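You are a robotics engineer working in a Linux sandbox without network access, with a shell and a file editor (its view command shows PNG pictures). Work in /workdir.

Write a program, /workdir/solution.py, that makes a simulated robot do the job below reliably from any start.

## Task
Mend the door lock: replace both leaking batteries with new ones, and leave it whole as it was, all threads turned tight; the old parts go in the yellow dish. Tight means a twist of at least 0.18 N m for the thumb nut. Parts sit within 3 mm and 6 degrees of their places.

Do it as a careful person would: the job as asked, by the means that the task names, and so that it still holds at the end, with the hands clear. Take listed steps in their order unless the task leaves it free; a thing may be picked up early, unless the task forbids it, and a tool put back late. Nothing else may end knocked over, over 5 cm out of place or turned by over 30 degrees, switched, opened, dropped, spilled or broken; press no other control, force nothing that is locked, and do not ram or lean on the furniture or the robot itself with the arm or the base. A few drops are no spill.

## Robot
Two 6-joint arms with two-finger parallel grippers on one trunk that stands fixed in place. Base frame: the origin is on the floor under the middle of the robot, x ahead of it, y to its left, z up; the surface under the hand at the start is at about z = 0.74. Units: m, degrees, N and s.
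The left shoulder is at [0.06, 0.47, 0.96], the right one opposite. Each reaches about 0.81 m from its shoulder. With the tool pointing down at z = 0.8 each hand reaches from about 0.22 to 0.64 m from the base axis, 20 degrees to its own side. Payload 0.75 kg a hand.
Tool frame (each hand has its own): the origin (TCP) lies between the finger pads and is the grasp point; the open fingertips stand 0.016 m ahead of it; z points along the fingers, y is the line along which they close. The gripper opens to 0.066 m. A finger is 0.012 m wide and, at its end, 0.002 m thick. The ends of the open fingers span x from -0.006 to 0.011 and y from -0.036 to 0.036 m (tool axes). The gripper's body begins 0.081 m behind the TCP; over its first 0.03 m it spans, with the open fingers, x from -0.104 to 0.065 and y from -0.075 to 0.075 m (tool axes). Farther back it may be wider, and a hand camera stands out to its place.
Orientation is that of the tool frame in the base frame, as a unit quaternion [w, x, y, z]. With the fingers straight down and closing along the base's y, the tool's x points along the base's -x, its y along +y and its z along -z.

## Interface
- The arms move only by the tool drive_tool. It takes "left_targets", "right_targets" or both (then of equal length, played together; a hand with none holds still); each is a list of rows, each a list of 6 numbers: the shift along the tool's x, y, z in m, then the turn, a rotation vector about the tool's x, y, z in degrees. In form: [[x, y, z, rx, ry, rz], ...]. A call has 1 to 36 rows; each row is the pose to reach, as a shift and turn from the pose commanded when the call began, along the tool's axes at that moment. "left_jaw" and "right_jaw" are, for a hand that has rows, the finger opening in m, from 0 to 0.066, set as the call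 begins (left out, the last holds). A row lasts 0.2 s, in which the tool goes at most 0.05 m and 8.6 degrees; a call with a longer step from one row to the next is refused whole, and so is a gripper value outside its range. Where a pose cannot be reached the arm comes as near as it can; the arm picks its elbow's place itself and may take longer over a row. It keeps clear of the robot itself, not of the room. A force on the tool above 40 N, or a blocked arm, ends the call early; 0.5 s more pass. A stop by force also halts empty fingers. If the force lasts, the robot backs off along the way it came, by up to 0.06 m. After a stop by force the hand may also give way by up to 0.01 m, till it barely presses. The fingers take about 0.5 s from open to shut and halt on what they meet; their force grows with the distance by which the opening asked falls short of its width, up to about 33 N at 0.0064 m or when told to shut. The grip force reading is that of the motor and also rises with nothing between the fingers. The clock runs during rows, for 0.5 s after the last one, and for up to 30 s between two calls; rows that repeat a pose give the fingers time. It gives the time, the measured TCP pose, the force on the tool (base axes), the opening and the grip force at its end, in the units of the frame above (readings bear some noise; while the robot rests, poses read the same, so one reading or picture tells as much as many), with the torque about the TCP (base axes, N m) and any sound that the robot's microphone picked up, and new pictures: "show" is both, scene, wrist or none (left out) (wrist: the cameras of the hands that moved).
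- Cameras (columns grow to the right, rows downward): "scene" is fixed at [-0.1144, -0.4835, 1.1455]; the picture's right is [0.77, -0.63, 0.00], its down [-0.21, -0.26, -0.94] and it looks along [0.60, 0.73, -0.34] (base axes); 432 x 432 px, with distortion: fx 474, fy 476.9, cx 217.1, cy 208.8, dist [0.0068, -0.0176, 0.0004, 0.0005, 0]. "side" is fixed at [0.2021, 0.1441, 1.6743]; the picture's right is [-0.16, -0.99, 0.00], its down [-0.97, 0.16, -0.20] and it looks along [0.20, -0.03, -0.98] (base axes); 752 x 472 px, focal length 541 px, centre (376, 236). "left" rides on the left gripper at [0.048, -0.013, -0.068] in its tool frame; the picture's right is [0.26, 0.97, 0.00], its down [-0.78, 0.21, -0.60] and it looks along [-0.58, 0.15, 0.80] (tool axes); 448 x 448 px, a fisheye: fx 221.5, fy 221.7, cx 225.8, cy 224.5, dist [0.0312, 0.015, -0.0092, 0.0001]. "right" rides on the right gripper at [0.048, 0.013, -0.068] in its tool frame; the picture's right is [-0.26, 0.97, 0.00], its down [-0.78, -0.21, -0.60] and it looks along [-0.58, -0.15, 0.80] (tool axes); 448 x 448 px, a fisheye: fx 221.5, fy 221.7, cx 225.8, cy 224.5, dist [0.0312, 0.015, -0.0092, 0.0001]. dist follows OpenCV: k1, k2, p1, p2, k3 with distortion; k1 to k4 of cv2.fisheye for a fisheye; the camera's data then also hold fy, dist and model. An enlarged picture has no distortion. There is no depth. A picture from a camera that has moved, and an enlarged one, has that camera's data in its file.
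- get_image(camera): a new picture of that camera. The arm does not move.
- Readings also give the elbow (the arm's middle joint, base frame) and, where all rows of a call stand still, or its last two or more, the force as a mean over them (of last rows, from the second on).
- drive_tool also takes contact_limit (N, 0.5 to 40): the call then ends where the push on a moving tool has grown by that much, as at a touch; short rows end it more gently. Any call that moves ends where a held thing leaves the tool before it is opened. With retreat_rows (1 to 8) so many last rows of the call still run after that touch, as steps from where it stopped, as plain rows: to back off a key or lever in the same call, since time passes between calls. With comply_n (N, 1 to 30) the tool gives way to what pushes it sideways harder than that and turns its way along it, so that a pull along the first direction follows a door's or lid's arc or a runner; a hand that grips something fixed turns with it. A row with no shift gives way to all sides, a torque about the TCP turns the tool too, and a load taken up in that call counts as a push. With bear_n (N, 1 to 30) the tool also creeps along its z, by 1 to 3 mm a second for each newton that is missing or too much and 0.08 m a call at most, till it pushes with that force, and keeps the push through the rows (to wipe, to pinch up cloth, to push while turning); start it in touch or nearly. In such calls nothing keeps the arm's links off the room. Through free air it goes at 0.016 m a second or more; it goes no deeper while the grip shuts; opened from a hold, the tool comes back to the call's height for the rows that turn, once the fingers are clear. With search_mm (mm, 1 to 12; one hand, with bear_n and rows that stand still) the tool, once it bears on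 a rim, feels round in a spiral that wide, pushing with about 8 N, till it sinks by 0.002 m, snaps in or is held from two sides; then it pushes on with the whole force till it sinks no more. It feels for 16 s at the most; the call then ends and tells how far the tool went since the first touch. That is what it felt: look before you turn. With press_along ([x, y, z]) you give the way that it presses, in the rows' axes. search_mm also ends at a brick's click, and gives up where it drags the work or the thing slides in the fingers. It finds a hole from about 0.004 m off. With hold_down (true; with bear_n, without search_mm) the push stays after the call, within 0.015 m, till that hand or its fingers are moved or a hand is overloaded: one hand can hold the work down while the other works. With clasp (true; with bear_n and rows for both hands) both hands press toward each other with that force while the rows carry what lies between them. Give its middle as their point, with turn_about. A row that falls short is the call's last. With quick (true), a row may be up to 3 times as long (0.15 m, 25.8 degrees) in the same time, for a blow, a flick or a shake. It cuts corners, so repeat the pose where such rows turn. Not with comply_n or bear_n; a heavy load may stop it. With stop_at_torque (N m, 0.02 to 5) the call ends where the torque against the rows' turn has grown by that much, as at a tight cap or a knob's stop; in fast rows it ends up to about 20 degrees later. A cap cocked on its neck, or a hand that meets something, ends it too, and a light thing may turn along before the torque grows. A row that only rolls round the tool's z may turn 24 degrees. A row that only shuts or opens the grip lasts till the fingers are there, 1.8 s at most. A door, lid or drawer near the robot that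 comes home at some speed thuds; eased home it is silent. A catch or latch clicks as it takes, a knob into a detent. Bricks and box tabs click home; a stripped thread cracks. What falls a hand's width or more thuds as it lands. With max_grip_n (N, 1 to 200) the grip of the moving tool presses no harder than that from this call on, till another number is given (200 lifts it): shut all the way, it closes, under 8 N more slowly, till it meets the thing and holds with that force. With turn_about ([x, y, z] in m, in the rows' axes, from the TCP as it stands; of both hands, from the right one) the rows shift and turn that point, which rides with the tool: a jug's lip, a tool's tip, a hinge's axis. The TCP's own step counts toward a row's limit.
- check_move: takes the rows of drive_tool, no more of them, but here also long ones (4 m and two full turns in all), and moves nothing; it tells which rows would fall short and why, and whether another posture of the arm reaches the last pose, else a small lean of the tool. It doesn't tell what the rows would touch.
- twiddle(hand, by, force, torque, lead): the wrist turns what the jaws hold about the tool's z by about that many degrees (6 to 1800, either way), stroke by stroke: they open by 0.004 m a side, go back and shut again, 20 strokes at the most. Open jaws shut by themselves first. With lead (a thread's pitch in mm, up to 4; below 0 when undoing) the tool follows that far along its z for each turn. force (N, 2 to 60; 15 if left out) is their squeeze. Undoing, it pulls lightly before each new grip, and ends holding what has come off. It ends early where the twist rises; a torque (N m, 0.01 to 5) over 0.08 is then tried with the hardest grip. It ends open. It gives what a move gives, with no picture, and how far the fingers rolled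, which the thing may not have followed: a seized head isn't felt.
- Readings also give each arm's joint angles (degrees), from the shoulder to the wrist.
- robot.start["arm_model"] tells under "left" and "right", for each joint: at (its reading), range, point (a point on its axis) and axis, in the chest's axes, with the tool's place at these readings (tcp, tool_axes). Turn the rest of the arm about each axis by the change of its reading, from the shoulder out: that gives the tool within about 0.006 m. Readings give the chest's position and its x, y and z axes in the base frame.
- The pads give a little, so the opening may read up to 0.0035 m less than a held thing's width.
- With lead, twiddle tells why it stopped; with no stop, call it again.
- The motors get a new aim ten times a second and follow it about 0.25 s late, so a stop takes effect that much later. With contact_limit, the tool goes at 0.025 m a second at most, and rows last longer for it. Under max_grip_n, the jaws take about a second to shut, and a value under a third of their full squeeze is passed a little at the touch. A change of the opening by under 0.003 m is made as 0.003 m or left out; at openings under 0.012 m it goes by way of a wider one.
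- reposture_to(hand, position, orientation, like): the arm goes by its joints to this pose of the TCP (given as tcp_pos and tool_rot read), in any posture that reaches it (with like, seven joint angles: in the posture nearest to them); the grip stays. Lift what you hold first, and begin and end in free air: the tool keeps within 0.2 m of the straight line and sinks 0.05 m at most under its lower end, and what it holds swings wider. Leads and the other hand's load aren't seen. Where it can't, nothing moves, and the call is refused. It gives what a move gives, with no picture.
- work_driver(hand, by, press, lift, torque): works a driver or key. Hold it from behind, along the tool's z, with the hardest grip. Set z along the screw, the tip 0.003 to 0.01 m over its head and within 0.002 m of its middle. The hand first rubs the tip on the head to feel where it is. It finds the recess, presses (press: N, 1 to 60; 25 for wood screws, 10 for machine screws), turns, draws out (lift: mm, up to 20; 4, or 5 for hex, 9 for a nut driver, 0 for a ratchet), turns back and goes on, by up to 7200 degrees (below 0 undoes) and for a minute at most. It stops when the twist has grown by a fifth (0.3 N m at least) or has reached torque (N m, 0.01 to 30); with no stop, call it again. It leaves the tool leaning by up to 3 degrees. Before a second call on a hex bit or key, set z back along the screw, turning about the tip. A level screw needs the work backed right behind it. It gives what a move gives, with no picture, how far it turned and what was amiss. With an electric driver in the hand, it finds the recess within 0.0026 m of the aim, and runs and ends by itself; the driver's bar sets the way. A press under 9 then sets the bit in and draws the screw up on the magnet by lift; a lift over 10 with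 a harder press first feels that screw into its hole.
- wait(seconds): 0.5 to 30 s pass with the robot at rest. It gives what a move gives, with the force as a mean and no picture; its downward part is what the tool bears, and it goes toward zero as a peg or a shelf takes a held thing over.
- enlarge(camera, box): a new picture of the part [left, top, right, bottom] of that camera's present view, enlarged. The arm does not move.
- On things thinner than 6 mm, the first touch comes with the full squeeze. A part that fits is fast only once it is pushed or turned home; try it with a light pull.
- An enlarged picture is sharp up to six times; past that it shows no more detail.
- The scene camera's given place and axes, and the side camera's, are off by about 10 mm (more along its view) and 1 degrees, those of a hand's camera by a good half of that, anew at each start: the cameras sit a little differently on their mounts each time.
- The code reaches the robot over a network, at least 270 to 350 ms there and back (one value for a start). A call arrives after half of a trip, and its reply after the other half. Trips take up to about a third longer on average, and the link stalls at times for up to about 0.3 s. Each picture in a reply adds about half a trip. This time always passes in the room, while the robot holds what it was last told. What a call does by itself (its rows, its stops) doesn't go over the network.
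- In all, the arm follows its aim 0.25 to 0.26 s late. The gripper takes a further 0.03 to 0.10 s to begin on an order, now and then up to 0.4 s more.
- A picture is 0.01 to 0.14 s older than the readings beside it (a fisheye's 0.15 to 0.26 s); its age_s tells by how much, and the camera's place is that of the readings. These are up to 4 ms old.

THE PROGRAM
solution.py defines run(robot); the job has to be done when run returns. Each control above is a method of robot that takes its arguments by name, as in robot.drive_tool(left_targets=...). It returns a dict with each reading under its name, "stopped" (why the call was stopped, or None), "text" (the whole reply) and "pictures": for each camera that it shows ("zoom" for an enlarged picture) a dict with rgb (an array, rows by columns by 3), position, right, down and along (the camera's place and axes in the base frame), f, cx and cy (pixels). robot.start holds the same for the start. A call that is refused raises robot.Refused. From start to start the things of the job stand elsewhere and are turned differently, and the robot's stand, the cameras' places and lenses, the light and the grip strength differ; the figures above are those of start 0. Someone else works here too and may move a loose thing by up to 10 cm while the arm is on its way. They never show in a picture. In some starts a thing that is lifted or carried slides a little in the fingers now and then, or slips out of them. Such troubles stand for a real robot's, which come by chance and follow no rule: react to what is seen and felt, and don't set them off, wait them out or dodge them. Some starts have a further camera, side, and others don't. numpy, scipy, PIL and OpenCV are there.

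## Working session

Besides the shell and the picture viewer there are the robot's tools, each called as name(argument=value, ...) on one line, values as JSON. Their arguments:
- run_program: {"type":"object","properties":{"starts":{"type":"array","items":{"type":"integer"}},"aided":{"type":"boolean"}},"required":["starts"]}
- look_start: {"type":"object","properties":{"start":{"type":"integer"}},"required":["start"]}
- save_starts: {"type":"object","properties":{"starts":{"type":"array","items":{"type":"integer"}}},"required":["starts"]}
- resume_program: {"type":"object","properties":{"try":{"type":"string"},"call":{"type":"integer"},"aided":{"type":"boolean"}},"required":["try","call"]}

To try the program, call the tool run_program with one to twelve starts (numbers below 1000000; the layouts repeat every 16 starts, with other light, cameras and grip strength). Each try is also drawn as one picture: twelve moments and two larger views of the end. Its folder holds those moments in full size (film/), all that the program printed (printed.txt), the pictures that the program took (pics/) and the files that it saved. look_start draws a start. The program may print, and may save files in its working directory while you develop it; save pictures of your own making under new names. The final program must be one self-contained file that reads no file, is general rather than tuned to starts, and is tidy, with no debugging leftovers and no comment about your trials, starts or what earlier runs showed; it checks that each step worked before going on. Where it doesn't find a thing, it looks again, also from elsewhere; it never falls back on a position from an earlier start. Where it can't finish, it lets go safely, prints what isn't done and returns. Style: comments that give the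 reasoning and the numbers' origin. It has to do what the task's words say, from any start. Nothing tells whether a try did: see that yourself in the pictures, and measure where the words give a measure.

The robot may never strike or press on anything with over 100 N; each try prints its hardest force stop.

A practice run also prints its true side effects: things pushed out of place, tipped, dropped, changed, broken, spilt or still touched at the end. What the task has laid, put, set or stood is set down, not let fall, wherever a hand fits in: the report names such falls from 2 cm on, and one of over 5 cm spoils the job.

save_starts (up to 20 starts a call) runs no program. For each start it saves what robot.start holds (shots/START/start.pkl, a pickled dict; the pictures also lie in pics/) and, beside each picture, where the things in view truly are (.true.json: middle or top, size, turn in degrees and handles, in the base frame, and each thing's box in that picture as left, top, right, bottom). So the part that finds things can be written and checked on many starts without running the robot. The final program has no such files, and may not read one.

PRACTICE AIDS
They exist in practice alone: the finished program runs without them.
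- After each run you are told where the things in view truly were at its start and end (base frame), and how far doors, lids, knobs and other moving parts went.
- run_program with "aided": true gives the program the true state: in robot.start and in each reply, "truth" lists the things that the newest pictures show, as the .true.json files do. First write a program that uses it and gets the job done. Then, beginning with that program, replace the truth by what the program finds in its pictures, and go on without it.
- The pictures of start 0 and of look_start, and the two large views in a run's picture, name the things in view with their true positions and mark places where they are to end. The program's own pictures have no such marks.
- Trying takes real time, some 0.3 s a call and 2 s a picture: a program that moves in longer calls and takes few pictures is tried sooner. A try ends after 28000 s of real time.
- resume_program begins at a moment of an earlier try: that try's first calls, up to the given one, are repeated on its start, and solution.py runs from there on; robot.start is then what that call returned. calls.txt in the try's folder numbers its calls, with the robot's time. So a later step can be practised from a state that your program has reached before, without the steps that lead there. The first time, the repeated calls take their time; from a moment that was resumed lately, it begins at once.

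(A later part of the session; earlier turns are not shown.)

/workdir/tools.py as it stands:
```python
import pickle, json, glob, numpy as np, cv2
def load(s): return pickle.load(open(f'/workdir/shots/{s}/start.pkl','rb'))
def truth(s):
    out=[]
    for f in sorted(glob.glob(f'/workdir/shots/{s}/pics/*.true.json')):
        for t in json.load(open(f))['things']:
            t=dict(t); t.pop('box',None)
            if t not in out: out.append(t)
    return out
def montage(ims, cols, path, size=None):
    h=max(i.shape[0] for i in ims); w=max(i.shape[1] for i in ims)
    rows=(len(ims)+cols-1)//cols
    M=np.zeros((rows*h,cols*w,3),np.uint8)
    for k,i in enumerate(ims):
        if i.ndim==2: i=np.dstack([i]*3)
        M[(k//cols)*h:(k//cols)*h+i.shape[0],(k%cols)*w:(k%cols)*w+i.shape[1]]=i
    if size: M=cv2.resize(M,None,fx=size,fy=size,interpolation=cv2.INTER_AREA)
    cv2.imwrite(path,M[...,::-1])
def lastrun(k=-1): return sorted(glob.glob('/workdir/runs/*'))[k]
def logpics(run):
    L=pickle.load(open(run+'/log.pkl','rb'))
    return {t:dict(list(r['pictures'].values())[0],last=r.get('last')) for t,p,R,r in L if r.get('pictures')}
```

```bash
cd /workdir && cat dev/p6_spot.py dev/p7_scene.py
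```

```text
BENCH_LOW, BENCH_HIGH = np.array([0.17, -0.46]), np.array([0.72, 0.60])


def colour_mask(rgb, seen, colour):
    r, g, b = np.moveaxis(rgb + 5.0, -1, 0)
    light = r + g + b
    green = (g * g > 1.16 * r * b) & (r < 1.15 * g)
    table = np.median(light[green & seen]) if (green & seen).any() else light.max()
    grey = ~green & (b > 0.7 * r) & (b < 1.3 * r)
    return {"blue": (b > 1.6 * r) & (b > 1.2 * g),
            "red": (r > 1.65 * g) & (b > 0.65 * g),
            "orange": (r > 1.55 * g) & (b < 0.65 * g),
            "yellow": (r > 1.1 * g) & (r < 1.6 * g) & (b < 0.55 * g),
            "brown": (r > 1.15 * g) & (b < 0.75 * g) | (light > table),
            "deep green": (g > 1.25 * r) & (g > 1.25 * b),
            "not green": ~green,
            "white": grey & (light > table),
            "dark": grey & (light < 0.47 * table)}[colour]


def spot(shots, kind, floor=TRAY_Z, least=0.4):
    size = min(min(p.half_x, p.half_y) for p in kind.patches)
    step, border = np.clip(size / 8, 2 * MM, 4 * MM), np.clip(size / 4, 5 * MM, 0.02)
    xs, ys = (np.arange(a, b, step) for a, b in zip(BENCH_LOW, BENCH_HIGH))
    points = np.stack(np.broadcast_arrays(xs[:, None], ys, floor + kind.half[2] + kind.face), -1)
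    looks = [shot.colours(points) for shot in shots]
    times = sum(seen for _, seen in looks)
    maps = {p.colour: np.dstack([sum(colour_mask(rgb, seen, p.colour) & seen for rgb, seen in looks) / times.clip(1),
                                 times.clip(0, 1)]).astype(np.float32) for p in kind.patches}
    lead = kind.patches[0]
    anchors = points[cv2.blur(maps[lead.colour][..., 0], (5, 5)) > 0.3]
    anchors = anchors[np.random.default_rng(0).permutation(len(anchors))[:3000]]
    if not len(anchors):
        return []

    def share(turn, colour, x, y, half_x, half_y, least_seen):
        u, v = np.meshgrid(*(np.linspace(-0.9, 0.9, int(np.clip(h / step, 3, 10))) * h for h in (half_x, half_y)))
        grid = apply(turn, np.c_[u.ravel() + x - lead.x, v.ravel() + y - lead.y, 0 * u.ravel()])
        cells = ((anchors[:, None, :2] + grid[:, :2] - BENCH_LOW) / step)[..., ::-1].astype(np.float32)
        hit, seen = cv2.remap(maps[colour], cells, None, cv2.INTER_LINEAR).mean(1).T
        return hit / np.maximum(seen, least_seen)

    low, high = kind.yaws
    turns = [spin(yaw) for yaw in np.arange(low, high, np.degrees(border / max(kind.half)) * 0.8)]
    scores = []
    for turn in turns:
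        fits = []
        for colour, x, y, a, b in kind.patches:
            sides = [(x, y - b - border, a, border / 2), (x, y + b + border, a, border / 2),
                     (x - a - border, y, border / 2, b), (x + a + border, y, border / 2, b)]
            spill = np.array([share(turn, colour, *side, 0.3) for side in sides[:1 if kind is LEAFLET else 4]])
            fits.append(share(turn, colour, x, y, a, b, 0.7) - (spill.max(0) + spill.mean(0)) / 2)
        scores.append((np.min(fits, axis=0) + np.mean(fits, axis=0)) / 2)
    best, way, found = np.max(scores, axis=0), np.argmax(scores, axis=0), []
    while best.max() > least:
        i = best.argmax()
        found.append((best[i], shift(*anchors[i]) @ turns[way[i]] @ shift(-lead.x, -lead.y, -kind.face)))
        best[norm(anchors - anchors[i], axis=1) < 1.6 * max(kind.half)] = 0
    return found


def spread(xy, z, tilt, yaw):
    return np.array([xy * MM, xy * MM, z * MM, tilt, tilt, yaw])


class Thing:
    def __init__(self, kind):
        self.kind, self.place, self.holder = kind, None, None

    @property
    def world(self):
        if isinstance(self.holder, Arm):
            return self.holder.tool @ self.place
        return self.place if self.holder is None else self.holder.world @ self.place

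    @property
    def centre(self):
        return self.world[:3, 3]

    def extent(self, margin):
        return apply(self.world, block(np.array(self.kind.half) + margin))


class Shot:
    def __init__(self, arm, view):
        self.arm, self.view, self.q, self.width = arm, view, arm.q, arm.width

    @property
    def camera(self):
        return self.arm.tool_at(self.q) @ self.arm.mount

    def colours(self, points):
        P, mount = apply(inv(self.camera), points), self.arm.mount
        hidden = fingers(self.width).hides(apply(mount, P).reshape(-1, 3), mount[:3, 3], 2 * MM).reshape(P.shape[:-1])
        steep = unit(self.camera[:3, 3] - points)[..., 2] > 0.6
        return self.view.sample(self.view.project(P)), self.view.shows(P) & steep & ~hidden


class Scene:
    def __init__(self, robot):
        self.robot = robot
        self.arms = Arm(robot, "left"), Arm(robot, "right")
        self.slots, self.P, self.last_look = {}, np.zeros((0, 0)), {}
        for arm in self.arms:
            self.reset(arm, np.r_[1.0, 1.0, 1.0, 2.5, 2.5, 2.5, spread(6, 6, 0.5, 0.5)])

    @property
    def things(self):
        return [key for key in self.slots if isinstance(key, Thing) and key.place is not None]

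    def reset(self, key, doubt):
        if key not in self.slots:
            self.slots[key] = len(self.P) + np.arange(len(doubt))
            self.P = block_diag(self.P, np.eye(len(doubt)))
        self.P[self.slots[key]] = self.P[:, self.slots[key]] = 0
        self.loosen(key, doubt)

    def loosen(self, key, doubt):
        i, root = self.slots[key][:len(doubt)], np.diag(doubt)
        if isinstance(key, Thing):
            root = np.kron(np.eye(2), key.place[:3, :3].T) @ root
        self.P[np.ix_(i, i)] += root @ root.T

    def put(self, thing, place, doubt, holder=None):
        thing.place, thing.holder = place, holder
        self.reset(thing, doubt)

    def relative(self, arm, thing, x):
        base = np.eye(4) if thing.holder is arm else inv(arm.tool_at(arm.q + x[:6])) @ thing.world @ inv(thing.place)
        return inv(nudge(arm.mount, x[6:12])) @ base @ nudge(thing.place, x[12:])

    def shapes(self, arm, thing):
        own, others = Shape().add(thing.kind.shape), Shape()
        if thing.kind.name != "fingers":
            others.add(fingers(arm.width), inv(arm.mount), False)
        for other in self.things:
            if other.holder is thing:
                own.add(other.kind.shape, other.place, other.kind is NUT)
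            elif other is not thing:
                others.add(other.kind.shape, inv(arm.camera) @ other.world, False)
        return own, others

    def match(self, shot, thing):
        arm = shot.arm
        guess = self.relative(arm, thing, np.zeros(18))
        H = np.array([gap(guess, self.relative(arm, thing, 1e-5 * e)) / 1e-5 for e in np.eye(18)]).T
        i = np.r_[self.slots[arm], self.slots[thing]]
        scatter = spread(0.03, 0.03, 0.03, 0.03) if thing.holder is arm else spread(0.15, 0.3, 0.15, 0.07)
        S = H @ self.P[np.ix_(i, i)] @ H.T + np.diag(scatter ** 2)
        found = search(shot.view, *self.shapes(arm, thing), guess, S)
        report(self, arm, shot.view, thing, guess, found)
        return found, gap(guess, found.place), S, self.P[:, i] @ H.T @ inv(S)

    def measure(self, shot, thing, least=0.5):
        found, surprise, S, gain = self.match(shot, thing)
        if found.share < least:
            return False
        x = gain @ surprise
        self.P -= gain @ (S - inv(inv(S) + found.information)) @ gain.T
        self.P = (self.P + self.P.T) / 2
        for key, i in self.slots.items():
            if isinstance(key, Arm):
                key.offsets, key.mount = key.offsets + x[i[:6]], nudge(key.mount, x[i[6:]])
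            elif key.place is not None:
                key.place = nudge(key.place, x[i])
        return True

    def identify(self, shot, thing, places, doubt, holder=None, least=0.5):
        def share(place):
            self.put(thing, place, doubt, holder)
            return self.match(shot, thing)[0].share

        self.put(thing, max(places, key=share) if len(places) > 1 else places[0], doubt, holder)
        if not self.measure(shot, thing, least):
            thing.place = None
        return thing.place is not None

    def picture(self, arm, points=None):
        moved = norm(arm.q[:3] - self.last_look.get(arm, arm.q)[:3])
        self.loosen(arm, np.array([1, 1, 1, 3, 3, 3]) * (0.005 + 0.002 * moved))
        self.last_look[arm] = arm.q
        if points is None:
            return Shot(arm, View(self.robot.get_image(camera=arm.side)["pictures"][arm.side]))
        lens = View(self.robot.start["pictures"][arm.side])
        pixels = lens.project(apply(inv(arm.camera), points))
        size = np.array(lens.rgb.shape[1::-1])
        half = np.clip(np.ptp(pixels, axis=0).max() / 2, 40, 135)
        middle = np.clip((pixels.min(0) + pixels.max(0)) / 2, half, size - 1 - half)
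        box = [int(v) for v in np.r_[middle - half, middle + half]]
        return Shot(arm, View(self.robot.enlarge(camera=arm.side, box=box)["pictures"]["zoom"]))

    def find_mount(self, arm):
        for opening in (0.05, 0.02):
            arm.jaws(opening)
            tips = Thing(Kind("fingers", fingers(arm.width)))
            shot = self.picture(arm, apply(arm.tool, block((0.017, opening / 2 + 0.02, 0), (PAD, 0, TIP))))
            seen = self.identify(shot, tips, [np.eye(4)], spread(0.05, 0.05, 0.05, 0.05), arm, 0.7)
            tips.place = None
            if not seen:
                return False
        return True
```

```bash
cd /workdir && cat dev/p8_hands.py dev/p9_job.py
```

```text
class Setback(Trouble):
    pass


Grip = namedtuple("Grip", "arm turn lean slant")

HOVER = 0.045
SLIDE = np.array([1.2 * MM, 0.15 * MM, 1.0 * MM, 0.4, 3.0, 0.4])


def level(T, up=Z):
    side = unit(np.cross(up, T[:3, 0]))
    return pose(np.c_[T[:3, 0], side, np.cross(T[:3, 0], side)], T[:3, 3])


def hull(kind):
    if kind in CELLS:
        return np.array([rot([a, 0, 0]) @ p for a in range(0, 360, 30) for p in block((0.016, 0, 0), CELL_RADIUS * Z, 0.012)])
    if kind is NUT:
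        return np.array([rot([0, 0, a]) @ p for a in range(0, 360, 30) for p in block((0, 0, kind.half[2]), NUT_RADIUS * X)])
    return block(kind.half, step=0.012)


class Hands(Scene):
    def __init__(self, robot):
        super().__init__(robot)
        self.lock, self.tray, self.dish = Thing(LOCK), Thing(TRAY), Thing(DISH)
        self.failed_grips, self.missing = [], []

    def load(self, arm):
        return next((thing for thing in self.things if thing.holder is arm), None)

    def obstacles(self, but=None):
        shape = Shape().add(STAND)
        for thing in self.things:
            if thing is not but and not isinstance(thing.holder, Arm):
                shape.add(thing.kind.shape, thing.world, False)
        return shape

    def floor(self, point):
        for basin, thickness in ((self.dish, 4 * MM), (self.tray, 6 * MM)):
            if basin.place is not None and (np.abs(apply(inv(basin.place), point)[:2]) < basin.kind.half[:2]).all():
                return basin.centre[2] - basin.kind.half[2] + thickness
        return TABLE_Z

    def room(self, obstacles, T, opening):
        body = apply(T, BODY)
        return (obstacles.clearance(apply(T, finger_points(opening))).min(),
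                min(obstacles.clearance(body).min(), body[:, 2].min() - TRAY_Z))

    def use(self, arm):
        for other in self.arms:
            if other is not arm and norm(other.tool[:3, 3] - self.rest_pose(other)[:3, 3]) > 0.03:
                self.travel(other, self.rest_pose(other))

    @staticmethod
    def rest_pose(arm):
        return shift(0.30, arm.shoulder[1], 1.0) @ DOWN

    def travel(self, arm, T, jaw=None):
        load, obstacles = self.load(arm), self.obstacles()
        points = np.vstack([finger_points(max(arm.width, jaw or 0)), BODY])
        if load:
            points = np.vstack([points, apply(load.place, hull(load.kind))])
        margin = 0.012 if load else 0.025
        path = [arm.q] + arm.line(T, 0.025)
        lifts = []
        for q in path:
            here, lift = apply(arm.tool_at(q), points), 0.0
            while lift < 0.12 and min(obstacles.clearance(here + lift * Z).min(), here[:, 2].min() + lift - TRAY_Z) < margin:
                lift += 0.005
            lifts.append(lift)
        lifts[0] = lifts[-1] = 0
        raised = [arm.chain.solve(shift(z=lift) @ arm.chain.forward(q)[0], q)
                  for q, lift in zip(path, maximum_filter1d(lifts, 3))]
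        self.check(arm, arm.follow([q for q in raised if q is not None] + path[-1:], jaw))

    def check(self, arm, arrived):
        load = self.load(arm)
        if load and arm.width < 6 * MM:
            self.lay_flat(load, spread(20, 20, 20, 20))
            self.missing.append(load)
            raise Setback("the %s slipped out of the fingers" % load.kind.name)
        if not arrived:
            raise Setback("the %s arm was stopped: %s" % (arm.side, arm.reply["stopped"]))

    def go(self, arm, T, step=0.01):
        self.check(arm, arm.move(T, step))

    def see_load(self, shot):
        load = self.load(shot.arm)
        for factor in (1, 4):
            self.loosen(load, SLIDE * factor)
            if self.measure(shot, load, 0.6):
                if load.kind in CELLS:
                    load.place = level(load.place, -Z)
                return
        raise Setback("the %s is not to be seen in the fingers" % load.kind.name)

    def grip_pose(self, thing, grip):
        kind, centre = thing.kind, thing.centre
        body = level(thing.world) if kind in CELLS else thing.world
        down = grip.arm.lean(centre, grip.lean)[:3, :3] @ -Z
        closing = (body @ spin(grip.turn))[:3, 1]
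        if grip.slant:
            across = unit(np.cross(body[:3, 0], down))
            closing = across * np.sign(across @ closing)
        down = unit(down - (down @ closing) * closing)
        width = 2 * kind.half[1 if grip.turn % 180 == 0 else 0]
        opening = min(0.066, width + 0.0106)
        T = pose(np.c_[np.cross(closing, down), closing, down], centre) @ shift(0 if kind is NUT else -PAD, 0, kind.bite - TIP)
        sunk = max(0, min(self.floor(centre), centre[2] - kind.half[2]) - apply(T, finger_points(opening))[:, 2].min())
        return T @ shift(z=-sunk), width, opening, sunk

    def choose_grip(self, thing, wanted, seat=None):
        obstacles, options, cell = self.obstacles(thing), [], thing.kind in CELLS
        turns = range(0, 360, 30) if thing.kind is NUT else (0, 180, 90, 270) if cell and not thing.holder else (0, 180)
        for grip in map(Grip._make, product(self.arms, turns, range(0, 46, 5), (False, True))):
            by_ends = cell and grip.turn % 180 != 0
            if grip.slant and (by_ends or not cell or not grip.lean):
                continue
            T, _, opening, sunk = self.grip_pose(thing, grip)
            cost = (grip.lean / 10 + 3 * (grip.arm is not wanted) + 1.5 * by_ends + 0.3 * grip.slant + 0.8 * sunk / MM
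                    + 4 * self.failed_grips.count((thing, grip.arm, grip.turn)))
            if options and cost > min(options, key=first)[0] or not grip.arm.reaches(T):
                continue
            tips, body = self.room(obstacles, T, opening)
            cost += max(0, 3 - tips / MM) + 0.4 * max(0, 12 - body / MM) + abs(grip.arm.joints_for(T)[5]) / 400
            if seat is not None and not wanted.reaches(seat @ inv(level(thing.world)) @ T):
                cost += 1.5
            if body > 2 * MM and grip.arm.reaches(T @ shift(z=-HOVER)):
                options.append((cost, grip))
        if not options:
            raise Trouble("the %s lies where no hand can take it" % thing.kind.name)
        log('   grip', thing.kind.name, min(options, key=first)[0], min(options, key=first)[1][1:], min(options, key=first)[1].arm.side)
        return min(options, key=first)[1]

    def close_on(self, thing, grip):
        arm = grip.arm
        T, width, opening, _ = self.grip_pose(thing, grip)
        arm.move(T @ shift(z=-0.02), 0.012, jaw=opening)
        arm.settle(T @ shift(z=-0.02))
        arrived = arm.move(T, 0.005)
        state(arm, 'at grip', T)
        if arrived and (inv(T) @ arm.tool)[2, 3] > -3 * MM:
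            arm.jaws(0)
            state(arm, 'shut', T)
            if abs(arm.width + 1 * MM - width) < 3.5 * MM:
                held = inv(arm.tool) @ thing.world
                R = turn_onto(arm.tool[:3, :3].T @ T[:3, 1], Y) @ held[:3, :3]
                held = pose(R, held[:3, 3] * [1, 0, 1])
                self.put(thing, level(held, -Z) if thing.kind in CELLS else held, SLIDE / 2, arm)
                return
            arm.jaws(opening)
        arm.move(T @ shift(z=-HOVER))
        self.failed_grips.append((thing, arm, grip.turn))
        raise Setback("the fingers did not close on the " + thing.kind.name)

    def let_go(self, arm, doubt, holder=None):
        thing = self.load(arm)
        place = thing.world if holder is None else inv(holder.world) @ thing.world
        arm.jaws(min(0.066, arm.width + 0.0115))
        self.put(thing, place, doubt, holder)
        self.go(arm, arm.tool @ shift(z=-HOVER), 0.012)

    def resting_pose(self, arm, spot_, yaw, lean):
        thing = self.load(arm)
        T = arm.lean(spot_, lean) @ shift(*spot_) @ spin(yaw) @ inv(thing.place)
        lowest = apply(T, np.vstack([apply(thing.place, hull(thing.kind)), finger_points(arm.width)]))[:, 2].min()
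        return shift(z=self.floor(spot_) - lowest) @ T

    def choose_spot(self, arm, spots, costs, yaws, leans, room, suits=lambda T: True):
        thing, obstacles = self.load(arm), self.obstacles()
        outline, options = hull(thing.kind), []
        for yaw, extra in yaws:
            around = spots[:, None] + apply(spin(yaw), outline[outline[:, 2] < 1e-6] * [1, 1, 0])
            free = np.min([obstacles.clearance(around.reshape(-1, 3) + z * Z).reshape(len(spots), -1).min(1)
                           for z in (4 * MM, 0.058)], axis=0)
            options += [(cost + extra + lean / 10 + 0.1 * max(0, 2 * room - f) / MM, s, yaw, lean)
                        for s, cost, f in zip(spots, costs, free) if f > room for lean in leans]
        for cost, s, yaw, lean in sorted(options, key=first):
            if norm((s - arm.shoulder)[:2]) > 0.72:
                continue
            T = self.resting_pose(arm, s, yaw, lean)
            tips, body = self.room(obstacles, T, min(0.066, arm.width + 0.012))
            if tips > room / 2 and body > 0.01 and arm.reaches(T) and suits(T @ thing.place):
                log('   set down', thing.kind.name, s, yaw, lean, cost)
                return s, yaw, lean
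        return None

    def set_down(self, arm, spot_, yaw, lean, basin=None):
        thing = self.load(arm)
        self.travel(arm, shift(z=0.035 if basin else 0.02) @ self.resting_pose(arm, spot_, yaw, lean))
        self.see_load(self.picture(arm, thing.extent(0.012)))
        if basin:
            before = basin.place
            self.see(self.picture(arm, basin.extent(0.01)), basin)
            spot_ = apply(basin.place @ inv(before), spot_)
        T = self.resting_pose(arm, spot_, yaw, lean)
        self.go(arm, shift(z=0.012) @ T)
        self.go(arm, shift(z=-2.5 * MM) @ T, 0.004)
        state(arm, 'down', T)
        arm.follow([arm.q])
        self.let_go(arm, spread(0.5, 0.5, 1, 1))
        self.lay_flat(thing, spread(2, 1, 0.5, 4))
        self.see(self.picture(arm, thing.extent(0.025)), thing)

    def lay_flat(self, thing, doubt):
        x, y, _ = thing.centre
        self.put(thing, shift(x, y, self.floor(thing.centre) + thing.kind.half[2]) @ spin(heading(thing.world[:2, 0])), doubt)

    def see(self, shot, thing):
        for doubt in (spread(0.4, 0.05, 0.03, 0.3), spread(4, 0.3, 0.2, 4), spread(12, 0.5, 0.3, 10)):
            self.loosen(thing, doubt * (0.3 if thing.holder else 1))
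            if self.measure(shot, thing):
                return
        self.missing.append(thing)
        raise Setback("the %s is not where it was" % thing.kind.name)


OUTLOOKS = [(0, 0.36, 0.06, 0), (0, 0.38, 0.28, 0), (0, 0.50, 0.14, 15), (1, 0.36, -0.14, 0), (1, 0.50, -0.08, 15)]
STROKE = 160


class Job(Hands):
    def __init__(self, robot):
        super().__init__(robot)
        self.leaflet, self.rest, self.tub = Thing(LEAFLET), Thing(REST), Thing(TUB)
        self.cover, self.strap = Thing(COVER), Thing(STRAP)
        self.nuts, self.old, self.new = ([Thing(kind), Thing(kind)] for kind in (NUT, LEAKING, FRESH))
        self.seats = {self.cover: shift(z=COVER_TOP / 2), self.strap: shift(z=PILLAR_TOP + 4.5 * MM)}
        for side, nut, old in zip((1, -1), self.nuts, self.old):
            self.seats[nut] = shift(side * STUD_X, 0, COVER_TOP + 7 * MM)
            self.seats[old] = shift(-side * BAY_X, 0, CELL_SEAT) @ spin(90)

    @property
    def worker(self):
        return min(self.arms, key=lambda arm: norm((self.lock.centre - arm.shoulder)[:2]))

    def outlook(self, side, x, y, lean):
        arm, point = self.arms[side], np.array([x, y, 1.0])
        self.use(arm)
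        self.travel(arm, arm.lean(point, lean) @ shift(*point) @ DOWN, 0.066)
        return self.picture(arm)

    def candidates(self, shots, thing, least):
        found = spot(shots, thing.kind, TABLE_Z if thing in (self.tray, self.leaflet, self.tub) else TRAY_Z, least)
        others = [t for t in self.things if t is not thing and t.kind is thing.kind]
        for score, place in found:
            point = place[:3, 3]
            printed = thing is not self.leaflet and self.leaflet in self.things and apply(inv(self.leaflet.place), point)[1] > 0.01
            if not printed and all(norm(point - t.centre) > 0.022 for t in others):
                log('   spot', thing.kind.name, '%.2f' % score, point, '%.0f' % heading(place[:2, 0]))
                yield place

    def survey(self):
        for arm in self.arms:
            if not self.find_mount(arm):
                raise Trouble("the %s hand's camera does not show its fingers" % arm.side)
        shots = []
        for outlook in OUTLOOKS:
            shot = self.outlook(*outlook)
            shots.append(shot)
            for thing, least in ((self.tray, 0.75), (self.leaflet, 0.7), (self.lock, 0.55), (self.dish, 0.7),
                                 (self.rest, 0.75), (self.tub, 0.7), (self.new[0], 0.45), (self.new[1], 0.45)):
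                if thing.place is None:
                    for place in self.candidates(shots if thing in (self.tray, self.leaflet) else [shot], thing, least):
                        if self.confirm(shot, thing, place):
                            break
                elif thing is not self.leaflet:
                    self.measure(shot, thing)

    def confirm(self, shot, thing, place):
        if thing is self.leaflet:
            self.put(thing, place, spread(10, 1, 0.1, 2))
            return True
        if thing is self.lock:
            for part in (self.cover, *self.nuts):
                self.put(part, self.seats[part], spread(0.5, 0.1, 0.1, 0.5) if part is self.cover else spread(0.1, 0.1, 0.1, 0.1), thing)
            if self.identify(shot, thing, [place, place @ spin(180)], spread(8, 0.7, 0.1, 3)):
                return True
            for part in (self.cover, *self.nuts):
                part.place = None
            return False
        doubt = spread(8, 3, 6, 12) if thing.kind in CELLS else spread(10, 1 if thing is self.tray else 0.7, 0.1, 3 if thing is self.tray else 5)
        return self.identify(shot, thing, [place], doubt)

    def fetch(self, thing, wanted, seat=None):
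        for back in ((HOVER,) if thing.holder else (0.08, HOVER)):
            grip = self.choose_grip(thing, wanted, seat)
            arm = grip.arm
            self.use(arm)
            T, _, opening, _ = self.grip_pose(thing, grip)
            self.travel(arm, T @ shift(z=-back), max(opening, 0.05))
            if thing.holder:
                shot = self.picture(arm, self.lock.extent(0.015))
                self.see(shot, self.lock)
            else:
                shot = self.picture(arm, thing.extent(0.06 if back > HOVER else 0.02))
                if back > HOVER:
                    for landmark in (self.tray, self.rest, self.dish):
                        if landmark.place is not None:
                            self.measure(shot, landmark, 0.6)
            self.see(shot, thing)
        return grip

    def unscrew(self, nut):
        arm = self.worker
        grip = self.fetch(nut, arm)
        self.close_on(nut, grip)
        self.put(nut, self.seats[nut], spread(0.1, 0.1, 0.1, 0.1), self.lock)
        for stroke in range(7):
            arm.jaws(0.036)
            arm.roll(-STROKE)
            if stroke:
                self.see(self.picture(arm, self.lock.extent(0.015)), self.lock)
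            T = self.grip_pose(nut, grip)[0]
            state(arm, 'back', T)
            arm.settle(pose(turn_onto(arm.tool[:3, 2], T[:3, 2]) @ arm.tool[:3, :3], T[:3, 3]), 0.8 * MM)
            arm.jaws(0)
            state(arm, 'shut', T)
            if not stroke:
                for _ in range(4):
                    arm.roll(arm.aim[5] + 6, rate=3); log('      twist %.2f' % arm.twist)
            arm.roll(STROKE)
            state(arm, 'turned', T)
            nut.place = shift(z=min(5.3 * MM, (stroke + 1) * 0.89 * MM)) @ self.seats[nut]
            self.loosen(nut, spread(0, 0.3, 0, 0))
        held = inv(arm.tool) @ nut.world
        self.put(nut, pose(DOWN, held[:3, 3] * [1, 0, 1]), SLIDE / 2, arm)
        self.go(arm, shift(z=0.018) @ arm.tool, 0.003)
        state(arm, 'lifted'); facts(self)
        return arm

    def take_off(self, thing):
        if thing.kind is NUT:
            arm = self.unscrew(thing)
        else:
            grip = self.fetch(thing, self.worker)
            arm = grip.arm
            self.close_on(thing, grip)
            start = arm.tool
            if thing.kind is LEAKING:
                for z in (0.003, 0.006, 0.009, 0.012):
                    arm.move(shift(z=z) @ start, 0.002, free=False); state(arm, 'pull', start); facts(self)
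                self.loosen(self.lock, spread(2, 0, 0, 1))
            self.go(arm, shift(z=0.05 if thing.kind is COVER else 0.035) @ start, 0.005)
        self.see_load(self.picture(arm, thing.extent(0.012)))
        return arm

    def park(self, arm, taker=None):
        thing = self.load(arm)
        spots = block((0.16, 0.36, 0), (0.39, 0.1, 0), 0.0125)
        spots[:, 2] = [self.floor(s) for s in spots]
        spots = spots[spots[:, 2] < TRAY_Z + 2 * MM]
        away = lambda point: norm((spots - point)[:, :2], axis=1)
        taker = taker or arm
        other = self.arms[arm is self.arms[0]]
        costs = 10 * away(thing.centre) + 3 * (spots[:, 2] < TRAY_Z - 3 * MM) + 60 * (away(taker.shoulder) - 0.55).clip(0)
        if thing.kind not in CELLS:
            costs += 15 * (0.72 - away(other.shoulder)).clip(0)
        for cell in self.new:
            if cell.holder is None and cell.place is not None:
                costs += 25 * (0.15 - away(cell.centre)).clip(0)
        now = heading(thing.world[:2, 0])
        yaws = [(yaw, abs(wrap(yaw - now)) / 180) for yaw in
                (now + np.arange(0, 360, 30) if thing.kind in (NUT, *CELLS) else heading(self.tray.place[:2, 0]) + np.arange(0, 360, 90))]
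        choice = self.choose_spot(arm, spots, costs, yaws, (0, 5, 10, 15) if thing.kind in CELLS else (0,), 0.012)
        if choice is None:
            raise Trouble("there is no room to put down the " + thing.kind.name)
        self.set_down(arm, *choice)

    def discard(self, arm):
        cell = self.load(arm)
        spots = apply(self.dish.place, block((0.04, 0.024, 0), (0, 0, -8.5 * MM), 0.008))
        costs = 10 * norm(spots - self.dish.centre, axis=1)
        now = heading(cell.world[:2, 0])
        choice = self.choose_spot(arm, spots, costs, [(now + turn, abs(turn) / 180) for turn in range(-165, 181, 15)], range(0, 36, 5), 0.006)
        if choice is None:
            raise Trouble("no room in the dish")
        self.set_down(arm, *choice, self.dish)

    def open_up(self):
        for nut in self.nuts:
            self.park(self.take_off(nut))
        self.park(self.take_off(self.cover))
        self.put(self.strap, self.seats[self.strap], spread(0.6, 0.1, 0.1, 0.6), self.lock)
        for old in self.old:
            self.put(old, self.seats[old], spread(0.5, 0.3, 0.5, 1), self.lock)
        self.park(self.take_off(self.strap))

    def empty(self):
        for old in self.old:
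            self.discard(self.take_off(old))
```

```bash
cd /workdir && cat dev/hooks.py dev/r1.py dev/r2.py show.py; ls; ls runs; ls runs/018_start0
```

```text
# ---- development hooks ----
import pickle, os, sys, time
np.set_printoptions(precision=2, suppress=True, linewidth=200)
OUT = open('log.txt', 'w')
def log(*a): print(*a, file=OUT, flush=True)
class Spy:
    def __init__(s, robot, n=0):
        s.robot = robot; s.start = robot.start; s.Refused = robot.Refused; s.n = n; s.truth = robot.start.get('truth')
    def __getattr__(s, name):
        def call(**kw):
            s.n += 1
            r = getattr(s.robot, name)(**kw)
            if r.get('truth'): s.truth = r['truth']
            extra = [l for l in r['text'].split('\n') if l and not l.startswith(('left', 'right', 'chest', 'time_s','stops so far','stopped in')) and name != 'enlarge']
            if name in('enlarge','get_image'): extra=[l for l in r['text'].split('\n') if 'heard' in l]; pickle.dump(list(r['pictures'].values())[0],open('raw_%04d.pkl'%s.n,'wb'))
            if extra or r.get('stopped'): log('   #%d %s:' % (s.n, name), r.get('stopped'), extra)
            return r
        return call
import io
class _P(pickle.Pickler):
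    def persistent_id(s,o):
        if isinstance(o,Spy): return ('spy',)
        if isinstance(o,type) and globals().get(o.__name__) is o and o.__module__==__name__: return ('name',o.__name__)
        if type(o).__name__=='Kind':
            if o.name=='fingers': return ('name','NUT')
            for k in ('LOCK','NUT','COVER','STRAP','FRESH','LEAKING','DISH','TRAY','REST','TUB','LEAFLET'):
                if globals()[k] is o: return ('name',k)
    def reducer_override(s,o):
        if type(o).__module__==__name__ and hasattr(o,'__dict__') and not isinstance(o,type): return (_new_object,(type(o),),o.__dict__)
        return NotImplemented
import copyreg
_new_object=copyreg._reconstructor
class _P(_P):
    def reducer_override(s,o):
        if type(o).__module__==__name__ and hasattr(o,'__dict__') and not isinstance(o,type): return (copyreg._reconstructor,(type(o),object,None),o.__dict__)
        return NotImplemented
def checkpoint(name, spy, obj):
    with open('ck_%s.pkl' % name, 'wb') as f: _P(f).dump((spy.n, spy.start, obj))
    log('CHECKPOINT', name, 'call', spy.n)
def restore(path, spy):
    class U(pickle.Unpickler):
        def persistent_load(s,p): return spy if p[0]=='spy' else globals()[p[1]]
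    spy.n, spy.start, obj = U(open(path,'rb')).load()
    return obj
def restore_old(path, spy, *objs):
    spy.n, spy.start, st = pickle.load(open(path, 'rb'))
    for o, d in zip(objs, st):
        o.__dict__.update(d); o.robot = spy
        o.chain = Chain.__new__(Chain); o.chain.__dict__.update(d['chain'])
_count=[0]
def report(scene, arm, view, thing, guess, found):
    n=scene.robot.n; _count[0]+=1; g=gap(guess,found.place)
    log('   see #%d %s %-10s share %.2f n %d moved %s %s' % (n, arm.side[0], thing.kind.name, found.share, found.count, np.round(g[:3]*1000,1), np.round(g[3:],1)))
    im=np.clip((view.rgb/255.)**.75*255,0,255).astype('u1'); shape,b=scene.shapes(arm,thing)
    for u in Sketch(view,shape,found.place,b).pixels: cv2.circle(im,tuple(np.round(u).astype(int)),0,(0,255,0),-1)
    cv2.putText(im,'%.2f'%found.share,(4,30),0,.5,(255,255,255),1)
    cv2.imwrite('see_%04d_%s.jpg'%(n,thing.kind.name.replace(' ','_')),im[...,::-1],[1,92])
def snap(arm, tag, box=None):
    r = arm.robot.get_image(camera=arm.side) if box is None else arm.robot.enlarge(camera=arm.side, box=box)
    p = r['pictures'][arm.side if box is None else 'zoom']
    pickle.dump(dict(p, read=arm.read, q=arm.q, mount=arm.mount, offsets=arm.offsets, tool=arm.tool, width=arm.width, truth=r.get('truth')), open('pic_%s.pkl' % tag, 'wb'))
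    return p
def state(arm, tag, T=None):
    log('%10s' % tag, '#%d t %.0f' % (arm.robot.n, arm.reply['time_s']), 'p', arm.tool[:3, 3] * 1000, '' if T is None else 'err %s rot %s' % ((arm.tool[:3, 3] - T[:3, 3]) * 1000, rotvec(arm.tool @ inv(T))), 'w %.1f' % (arm.width * 1000), 'F', arm.force, 'q6 %.0f' % arm.q[5])
def facts(job, names=('door lock',)):
    log('      truth', [(t['name'][:6], t['centre'], t['yaw'], t['tilt']) for t in (job.robot.truth or []) if t['name'] in names and 'centre' in t])
def listing(job):
    for t in job.things: log('   thing', t.kind.name, t.centre * 1000, '%.0f' % heading(t.world[:2, 0]), 'tilt %.1f' % angle(t.world[:3, 2], Z))
    for a in job.arms: log('   offsets', a.offsets)
def run(robot):
    robot=Spy(robot); job=Job(robot)
    try:
        job.survey(); listing(job); checkpoint('survey',robot,job)
        job.open_up(); listing(job); checkpoint('open',robot,job)
        job.empty(); listing(job); checkpoint('empty',robot,job)
    except Trouble as e:
        log('TROUBLE',e); print('TROUBLE',e)
MODE='pitch'
def run(robot):
    robot=Spy(robot); job=restore('/workdir/runs/018_start0/ck_open.pkl',robot)
    old=job.old[1]; job.failed_grips=[]
    g=job.fetch(old,job.worker); grip=g._replace(lean=0,slant=False); arm=grip.arm
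    job.travel(arm,job.grip_pose(old,grip)[0]@shift(z=-HOVER)); job.see(job.picture(arm,job.lock.extent(.015)),job.lock)
    C=old.world; job.close_on(old,grip); T0=arm.tool
    checkpoint('held',robot,(job,C,T0))
    def show(tag):
        state(arm,tag,T0); log('      M',np.array(arm.reply['left_moment'])@C[:3,:3]); facts(job,('door lock','leaking battery'))
    def about(x,y,z,rx,ry,rz,up): 
        P=C@shift(x,y,z); return shift(z=up)@P@pose(rot([rx,ry,rz]))@inv(P)@T0
    for a in (0,4,8,12,16,20,25):
        arm.move(about(.015,0,0,0,a,0,.004),.002,free=False); show('pitch %d'%a)
    job.picture(arm,job.lock.extent(.01))
    for a in (12,0,-8,-16):
        arm.move(about(-.015*np.sign(-a),0,0,0,a,0,.008),.002,free=False); show('pitch %d'%a)
    job.picture(arm,job.lock.extent(.01))
import sys,os
from tools import *
run=lastrun() if len(sys.argv)<2 or not sys.argv[1].startswith('runs') else sys.argv.pop(1)
pats=sys.argv[1:]
fs=[]
for p in pats: fs+=sorted(glob.glob(run+'/'+p),key=os.path.getmtime)
ims=[]
for f in fs:
    im=(pickle.load(open(f,'rb'))['rgb'] if f.endswith('pkl') else cv2.imread(f)[...,::-1]).copy()
    cv2.putText(im,os.path.basename(f)[:-4],(4,14),0,.5,(255,255,255),1); ims.append(im)
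ims=ims[-16:]; montage(ims,min(4,len(ims)) if len(ims)!=6 else 3,'m.png',.8 if len(ims)>8 else None)
__pycache__
a1.py
a10.py
a11.py
a12.py
a13.py
a14.py
a15.py
a2.py
a3.py
a4.py
a5.py
a6.py
a7.py
a8.py
a9.py
b1.py
b2.py
b3.py
b4.py
cal1.pkl
dev
dev_old
fing.pkl
fing2.pkl
lib.py
m.png
m2.png
m_scene.png
map.py
mk.sh
off.py
pics
runs
shots
show.py
solution.py
start0
tools.py
002_start0
003_start0
004_start0
005_start0
006_start0
006_start5
006_start9
007_start0
008_start0
009_start0
010_start0
011_start0
011_start12
011_start21
011_start3
011_start6
011_start9
012_start0
013_start0
014_start0
015_start32
015_start33
015_start34
015_start35
015_start36
015_start37
015_start38
015_start39
016_start0
017_start0
018_start0
019_start0
calls.txt
ck_empty.pkl
ck_open.pkl
ck_survey.pkl
film
film.png
log.txt
pics
printed.txt
raw_0002.pkl
raw_0004.pkl
raw_0006.pkl
raw_0008.pkl
raw_0011.pkl
raw_0013.pkl
raw_0015.pkl
raw_0018.pkl
raw_0020.pkl
raw_0023.pkl
raw_0044.pkl
raw_0049.pkl
raw_0054.pkl
raw_0064.pkl
raw_0071.pkl
raw_0077.pkl
raw_0086.pkl
raw_0088.pkl
raw_0094.pkl
raw_0096.pkl
raw_0116.pkl
raw_0121.pkl
raw_0127.pkl
raw_0132.pkl
raw_0137.pkl
raw_0143.pkl
raw_0147.pkl
raw_0149.pkl
raw_0155.pkl
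raw_0157.pkl
raw_0162.pkl
raw_0164.pkl
raw_0170.pkl
raw_0172.pkl
raw_0180.pkl
raw_0182.pkl
raw_0188.pkl
raw_0190.pkl
raw_0204.pkl
raw_0206.pkl
raw_0207.pkl
raw_0213.pkl
raw_0215.pkl
raw_0229.pkl
raw_0231.pkl
raw_0232.pkl
raw_0238.pkl
see_0002_fingers.jpg
see_0004_fingers.jpg
see_0006_fingers.jpg
see_0008_fingers.jpg
see_0011_fresh_cell.jpg
see_0011_lock.jpg
see_0011_tray.jpg
see_0011_yellow_dish.jpg
see_0013_fresh_cell.jpg
see_0013_lock.jpg
see_0013_tray.jpg
see_0013_yellow_dish.jpg
see_0015_fresh_cell.jpg
see_0015_lock.jpg
see_0015_tray.jpg
see_0015_yellow_dish.jpg
see_0018_cell_rest.jpg
see_0018_fresh_cell.jpg
see_0018_lock.jpg
see_0018_tray.jpg
see_0018_yellow_dish.jpg
see_0020_cell_rest.jpg
see_0020_fresh_cell.jpg
see_0020_lock.jpg
see_0020_tray.jpg
see_0020_tub.jpg
see_0020_yellow_dish.jpg
see_0023_lock.jpg
see_0023_thumb_nut.jpg
see_0044_lock.jpg
see_0049_lock.jpg
see_0054_lock.jpg
see_0064_lock.jpg
see_0071_lock.jpg
see_0077_lock.jpg
see_0086_thumb_nut.jpg
see_0088_thumb_nut.jpg
see_0094_thumb_nut.jpg
see_0096_lock.jpg
see_0096_thumb_nut.jpg
see_0116_lock.jpg
see_0121_lock.jpg
see_0127_lock.jpg
see_0132_lock.jpg
see_0137_lock.jpg
see_0143_lock.jpg
see_0147_thumb_nut.jpg
see_0149_thumb_nut.jpg
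see_0155_thumb_nut.jpg
see_0157_cover.jpg
see_0157_lock.jpg
see_0162_cover.jpg
see_0164_cover.jpg
see_0170_cover.jpg
see_0172_lock.jpg
see_0172_strap.jpg
see_0180_strap.jpg
see_0182_strap.jpg
see_0188_strap.jpg
see_0190_leaking_cell.jpg
see_0190_lock.jpg
see_0204_leaking_cell.jpg
see_0206_leaking_cell.jpg
see_0207_yellow_dish.jpg
see_0213_leaking_cell.jpg
see_0215_leaking_cell.jpg
see_0215_lock.jpg
see_0229_leaking_cell.jpg
see_0231_leaking_cell.jpg
see_0232_yellow_dish.jpg
see_0238_leaking_cell.jpg
solution.py
```

View /workdir/runs/018_start0/film.png

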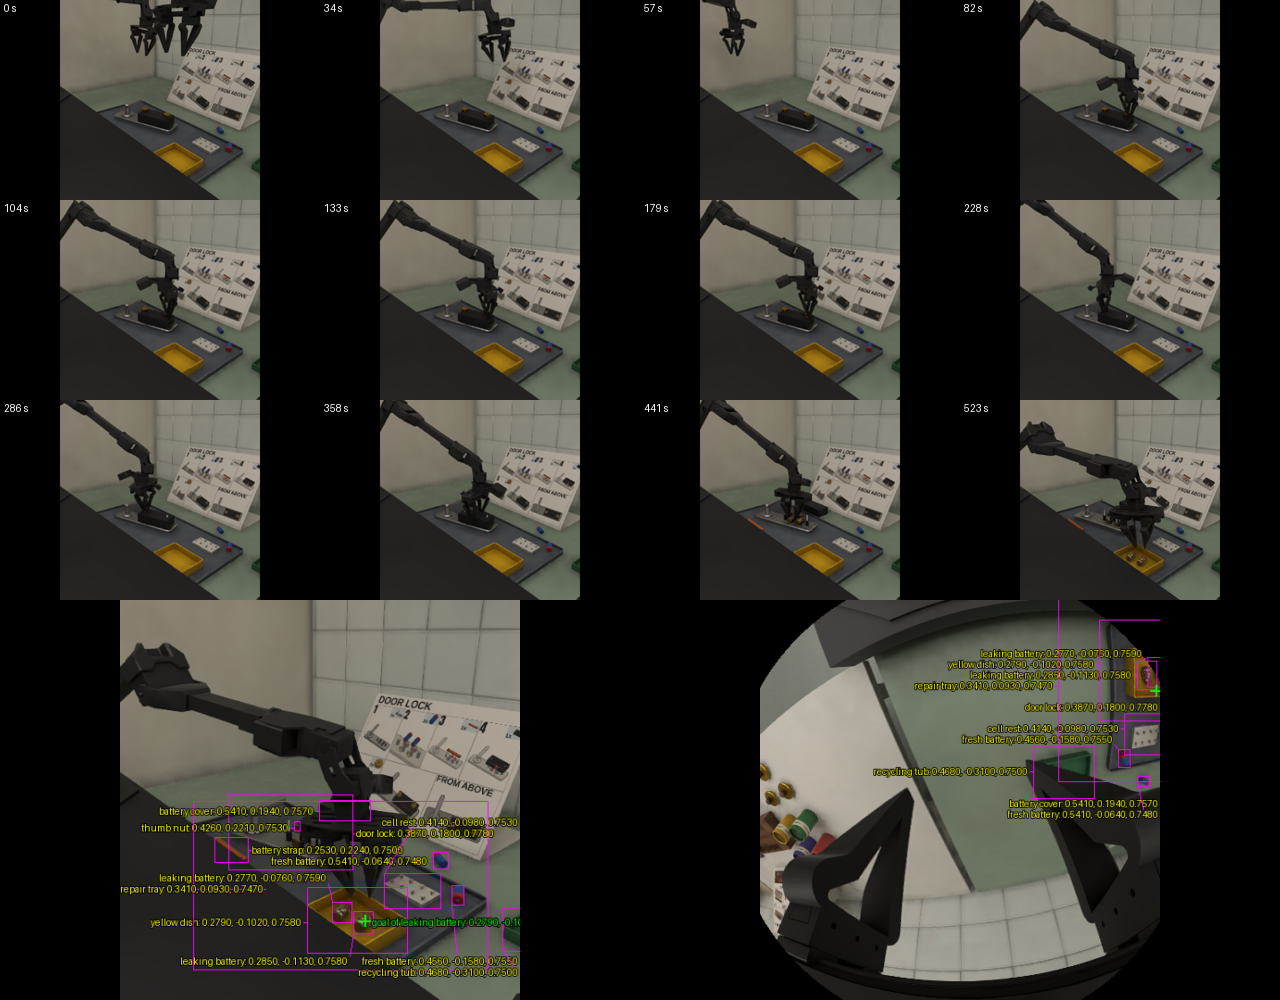

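```bash
cd /workdir && cat tools.py; python3 - <<'E'
import json,glob
f=sorted(glob.glob('shots/0/pics/*.true.json')); print(f)
d=json.load(open([x for x in f if 'side' in x][0]))
for t in (d if isinstance(d,list) else d.get('things',d)): print(json.dumps(t)[:600])
E
```

```text
import pickle, json, glob, numpy as np, cv2
def load(s): return pickle.load(open(f'/workdir/shots/{s}/start.pkl','rb'))
def truth(s):
    out=[]
    for f in sorted(glob.glob(f'/workdir/shots/{s}/pics/*.true.json')):
        for t in json.load(open(f))['things']:
            t=dict(t); t.pop('box',None)
            if t not in out: out.append(t)
    return out
def montage(ims, cols, path, size=None):
    h=max(i.shape[0] for i in ims); w=max(i.shape[1] for i in ims)
    rows=(len(ims)+cols-1)//cols
    M=np.zeros((rows*h,cols*w,3),np.uint8)
    for k,i in enumerate(ims):
        if i.ndim==2: i=np.dstack([i]*3)
        M[(k//cols)*h:(k//cols)*h+i.shape[0],(k%cols)*w:(k%cols)*w+i.shape[1]]=i
    if size: M=cv2.resize(M,None,fx=size,fy=size,interpolation=cv2.INTER_AREA)
    cv2.imwrite(path,M[...,::-1])
def lastrun(k=-1): return sorted(glob.glob('/workdir/runs/*'))[k]
def logpics(run):
    L=pickle.load(open(run+'/log.pkl','rb'))
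    return {t:dict(list(r['pictures'].values())[0],last=r.get('last')) for t,p,R,r in L if r.get('pictures')}
['shots/0/pics/000_left.true.json', 'shots/0/pics/000_right.true.json', 'shots/0/pics/000_scene.true.json', 'shots/0/pics/000_side.true.json']
{"name": "door lock", "centre": [0.392, 0.184, 0.778], "size": [0.27, 0.138, 0.064], "yaw": -71.0, "tilt": 0, "foot_top_z": [0.746, 0.81], "box": [267, 205, 422, 309]}
{"name": "battery cover", "centre": [0.379, 0.121, 0.779], "size": [0.132, 0.058, 0.034], "yaw": -71.0, "tilt": 0, "foot_top_z": [0.762, 0.796], "box": [331, 205, 417, 273]}
{"name": "fresh battery", "centre": [0.541, -0.064, 0.748], "size": [0.017, 0.034, 0.017], "yaw": -31.0, "tilt": 0, "foot_top_z": [0.74, 0.757], "box": [452, 133, 472, 148]}
{"name": "fresh battery", "centre": [0.456, -0.158, 0.755], "size": [0.017, 0.034, 0.017], "yaw": 121.0, "tilt": 7, "foot_top_z": [0.745, 0.764], "box": [513, 167, 532, 186]}
{"name": "thumb nut", "centre": [0.363, 0.169, 0.803], "size": [0.026, 0.026, 0.014], "yaw": -71.0, "tilt": 0, "foot_top_z": [0.796, 0.81], "box": [339, 242, 355, 258]}
{"name": "thumb nut", "centre": [0.395, 0.074, 0.803], "size": [0.026, 0.026, 0.014], "yaw": -71.0, "tilt": 0, "foot_top_z": [0.796, 0.81], "box": [393, 214, 409, 230]}
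{"name": "yellow dish", "top": [0.279, -0.101, 0.75], "size": [0.108, 0.078], "yaw": -90.0}
{"name": "yellow dish", "centre": [0.279, -0.101, 0.758], "size": [0.12, 0.09, 0.025], "yaw": -90.0, "tilt": 0, "foot_top_z": [0.746, 0.771], "box": [472, 251, 554, 310]}
{"name": "repair tray", "centre": [0.34, 0.093, 0.747], "size": [0.58, 0.3, 0.014], "yaw": -90.0, "tilt": 0, "foot_top_z": [0.74, 0.754], "box": [220, 158, 575, 373]}
{"name": "cell rest", "centre": [0.414, -0.097, 0.753], "size": [0.08, 0.048, 0.015], "yaw": -90.0, "tilt": 0, "foot_top_z": [0.746, 0.761], "box": [469, 188, 517, 221]}
{"name": "leaflet", "centre": [0.7, 0.099, 0.873], "size": [0.42, 0.193, 0.265], "yaw": -90.0, "tilt": 0, "foot_top_z": [0.74, 1.005], "box": [212, 0, 489, 134]}
{"name": "recycling tub", "centre": [0.468, -0.31, 0.75], "size": [0.12, 0.08, 0.02], "yaw": -90.0, "tilt": 0, "foot_top_z": [0.74, 0.76], "box": [567, 132, 639, 186]}
```

```bash
cd /workdir && grep -n -A32 "grip leaking" runs/018_start0/log.txt | cut -c1-170 | grep -v "see #" | head -70
```

```text
178:   grip leaking cell 1.6941875325238405 (0, 0, False) left
181-   at grip #197 t 441 p [377.6  141.1  782.79] err [ 0.88 -0.58 -0.38] rot [ 0.06 -0.04 -0.12] w 27.0 F [ 8.3 -7.  -0.8] q6 67
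182-      shut #198 t 443 p [377.38 141.5  782.63] err [ 0.65 -0.18 -0.54] rot [ 0.15 -0.08 -0.12] w 15.6 F [ 3.1 -2.6  0. ] q6 67
183-      pull #199 t 445 p [377.22 141.61 783.23] err [-0.16  0.1   0.6 ] rot [ 0.09  0.07 -0.01] w 15.6 F [ -4.3   4.3 -10.4] q6 67
184-      truth [('door l', [0.392, 0.183, 0.778], -71.0, 0)]
185-      pull #200 t 447 p [377.04 142.04 783.63] err [-0.33  0.54  1.  ] rot [0.18 0.18 0.02] w 15.6 F [  4.9  -4.7 -11.6] q6 67
186-      truth [('door l', [0.392, 0.183, 0.778], -71.0, 0)]
187-      pull #201 t 449 p [376.87 142.46 786.7 ] err [-0.51  0.96  4.07] rot [0.25 0.32 0.08] w 15.6 F [  6.7  -7.3 -13.7] q6 67
188-      truth [('door l', [0.392, 0.183, 0.778], -71.0, 0)]
189-   #202 drive_tool: None ['heard: pop']
190-      pull #202 t 451 p [376.32 142.46 793.05] err [-1.05  0.96 10.42] rot [0.29 0.39 0.08] w 15.6 F [ 0.2 -0.8 -8. ] q6 67
191-      truth [('door l', [0.392, 0.183, 0.778], -71.0, 0)]
193-   set down leaking cell [ 0.28 -0.08  0.75] 19.250304769237157 0 0.2705437092852718
196-      down #209 t 465 p [281.23 -78.83 769.76] err [ 1.59 -2.09  2.82] rot [-0.54 -0.17 -0.29] w 15.6 F [ 5.8 -9.7  4.5] q6 89
198:   grip leaking cell 1.3032516349751901 (0, 5, True) left
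201-   at grip #222 t 489 p [388.08 104.96 782.3 ] err [-0.48  0.05 -0.93] rot [-0.    0.11 -0.21] w 27.4 F [ 0.3  0.4 -3.7] q6 68
202-      shut #223 t 491 p [388.12 105.39 782.32] err [-0.43  0.47 -0.9 ] rot [ 0.17  0.06 -0.14] w 15.6 F [ 4.6 -3.4  0.7] q6 69
203-      pull #224 t 492 p [387.84 105.38 782.64] err [-0.28 -0.01  0.31] rot [-0.    0.01 -0.01] w 15.6 F [ 13.1 -16.5 -10.3] q6 69
204-      truth [('door l', [0.392, 0.183, 0.778], -71.0, 0)]
205-      pull #225 t 494 p [387.81 105.39 783.23] err [-0.31  0.    0.9 ] rot [ 0.   -0.01 -0.02] w 15.6 F [  6.7  -8.5 -12.5] q6 69
206-      truth [('door l', [0.392, 0.183, 0.778], -71.0, 0)]
207-      pull #226 t 496 p [386.45 105.32 783.76] err [-1.68 -0.07  1.43] rot [ 0.18  0.15 -0.14] w 15.6 F [  4.7  -6.5 -13.5] q6 69
208-      truth [('door l', [0.391, 0.183, 0.778], -72.0, 0)]
209-      pull #227 t 499 p [385.72 105.86 787.41] err [-2.4   0.47  5.08] rot [0.36 0.42 0.01] w 15.6 F [  1.1  -4.3 -17.6] q6 69
210-      truth [('door l', [0.39, 0.183, 0.781], -72.0, 1)]
212-   set down leaking cell [ 0.28 -0.11  0.75] 19.117543781925075 10 1.1424827591337372
213-   #230 drive_tool: None ['heard: pop']
216-      down #234 t 516 p [ 286.79 -113.38  769.96] err [ 1.87 -1.6   2.66] rot [-0.31 -0.28 -0.15] w 15.6 F [-9.6 24.8  0. ] q6 91
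218-   thing tray [339.07  93.05 743.35] 90 tilt 0.2
219-   thing leaflet [598.02 225.33 740.  ] -86 tilt 0.0
220-   thing cover [540.28 198.21 756.55] -90 tilt 0.6
221-   thing thumb nut [440.54 173.84 751.57] 109 tilt 0.2
222-   thing thumb nut [424.78 224.24 751.3 ] 113 tilt 0.2
223-   thing lock [379.96 121.04 762.06] -71 tilt 0.5
224-   thing yellow dish [ 279.32 -103.41  757.56] 90 tilt 0.1
225-   thing fresh cell [ 459.13 -159.85  751.51] -147 tilt 5.5
226-   thing fresh cell [543.58 -63.59 750.4 ] 59 tilt 2.1
227-   thing cell rest [415.94 -98.62 753.55] 90 tilt 0.0
228-   thing tub [ 471.79 -309.67  750.01] 91 tilt 0.1
229-   thing strap [253.31 224.21 749.33] -90 tilt 0.4
230-   thing leaking cell [276.32 -79.01 760.25] 18 tilt 0.3
```

```bash
cd /workdir && python3 show.py runs/019_start0 'raw_*' && ls runs/019_start0
```

```text
calls.txt
ck_held.pkl
film
film.png
log.txt
pics
printed.txt
raw_0190.pkl
raw_0192.pkl
raw_0208.pkl
raw_0213.pkl
see_0190_leaking_cell.jpg
see_0190_lock.jpg
see_0192_lock.jpg
solution.py
```

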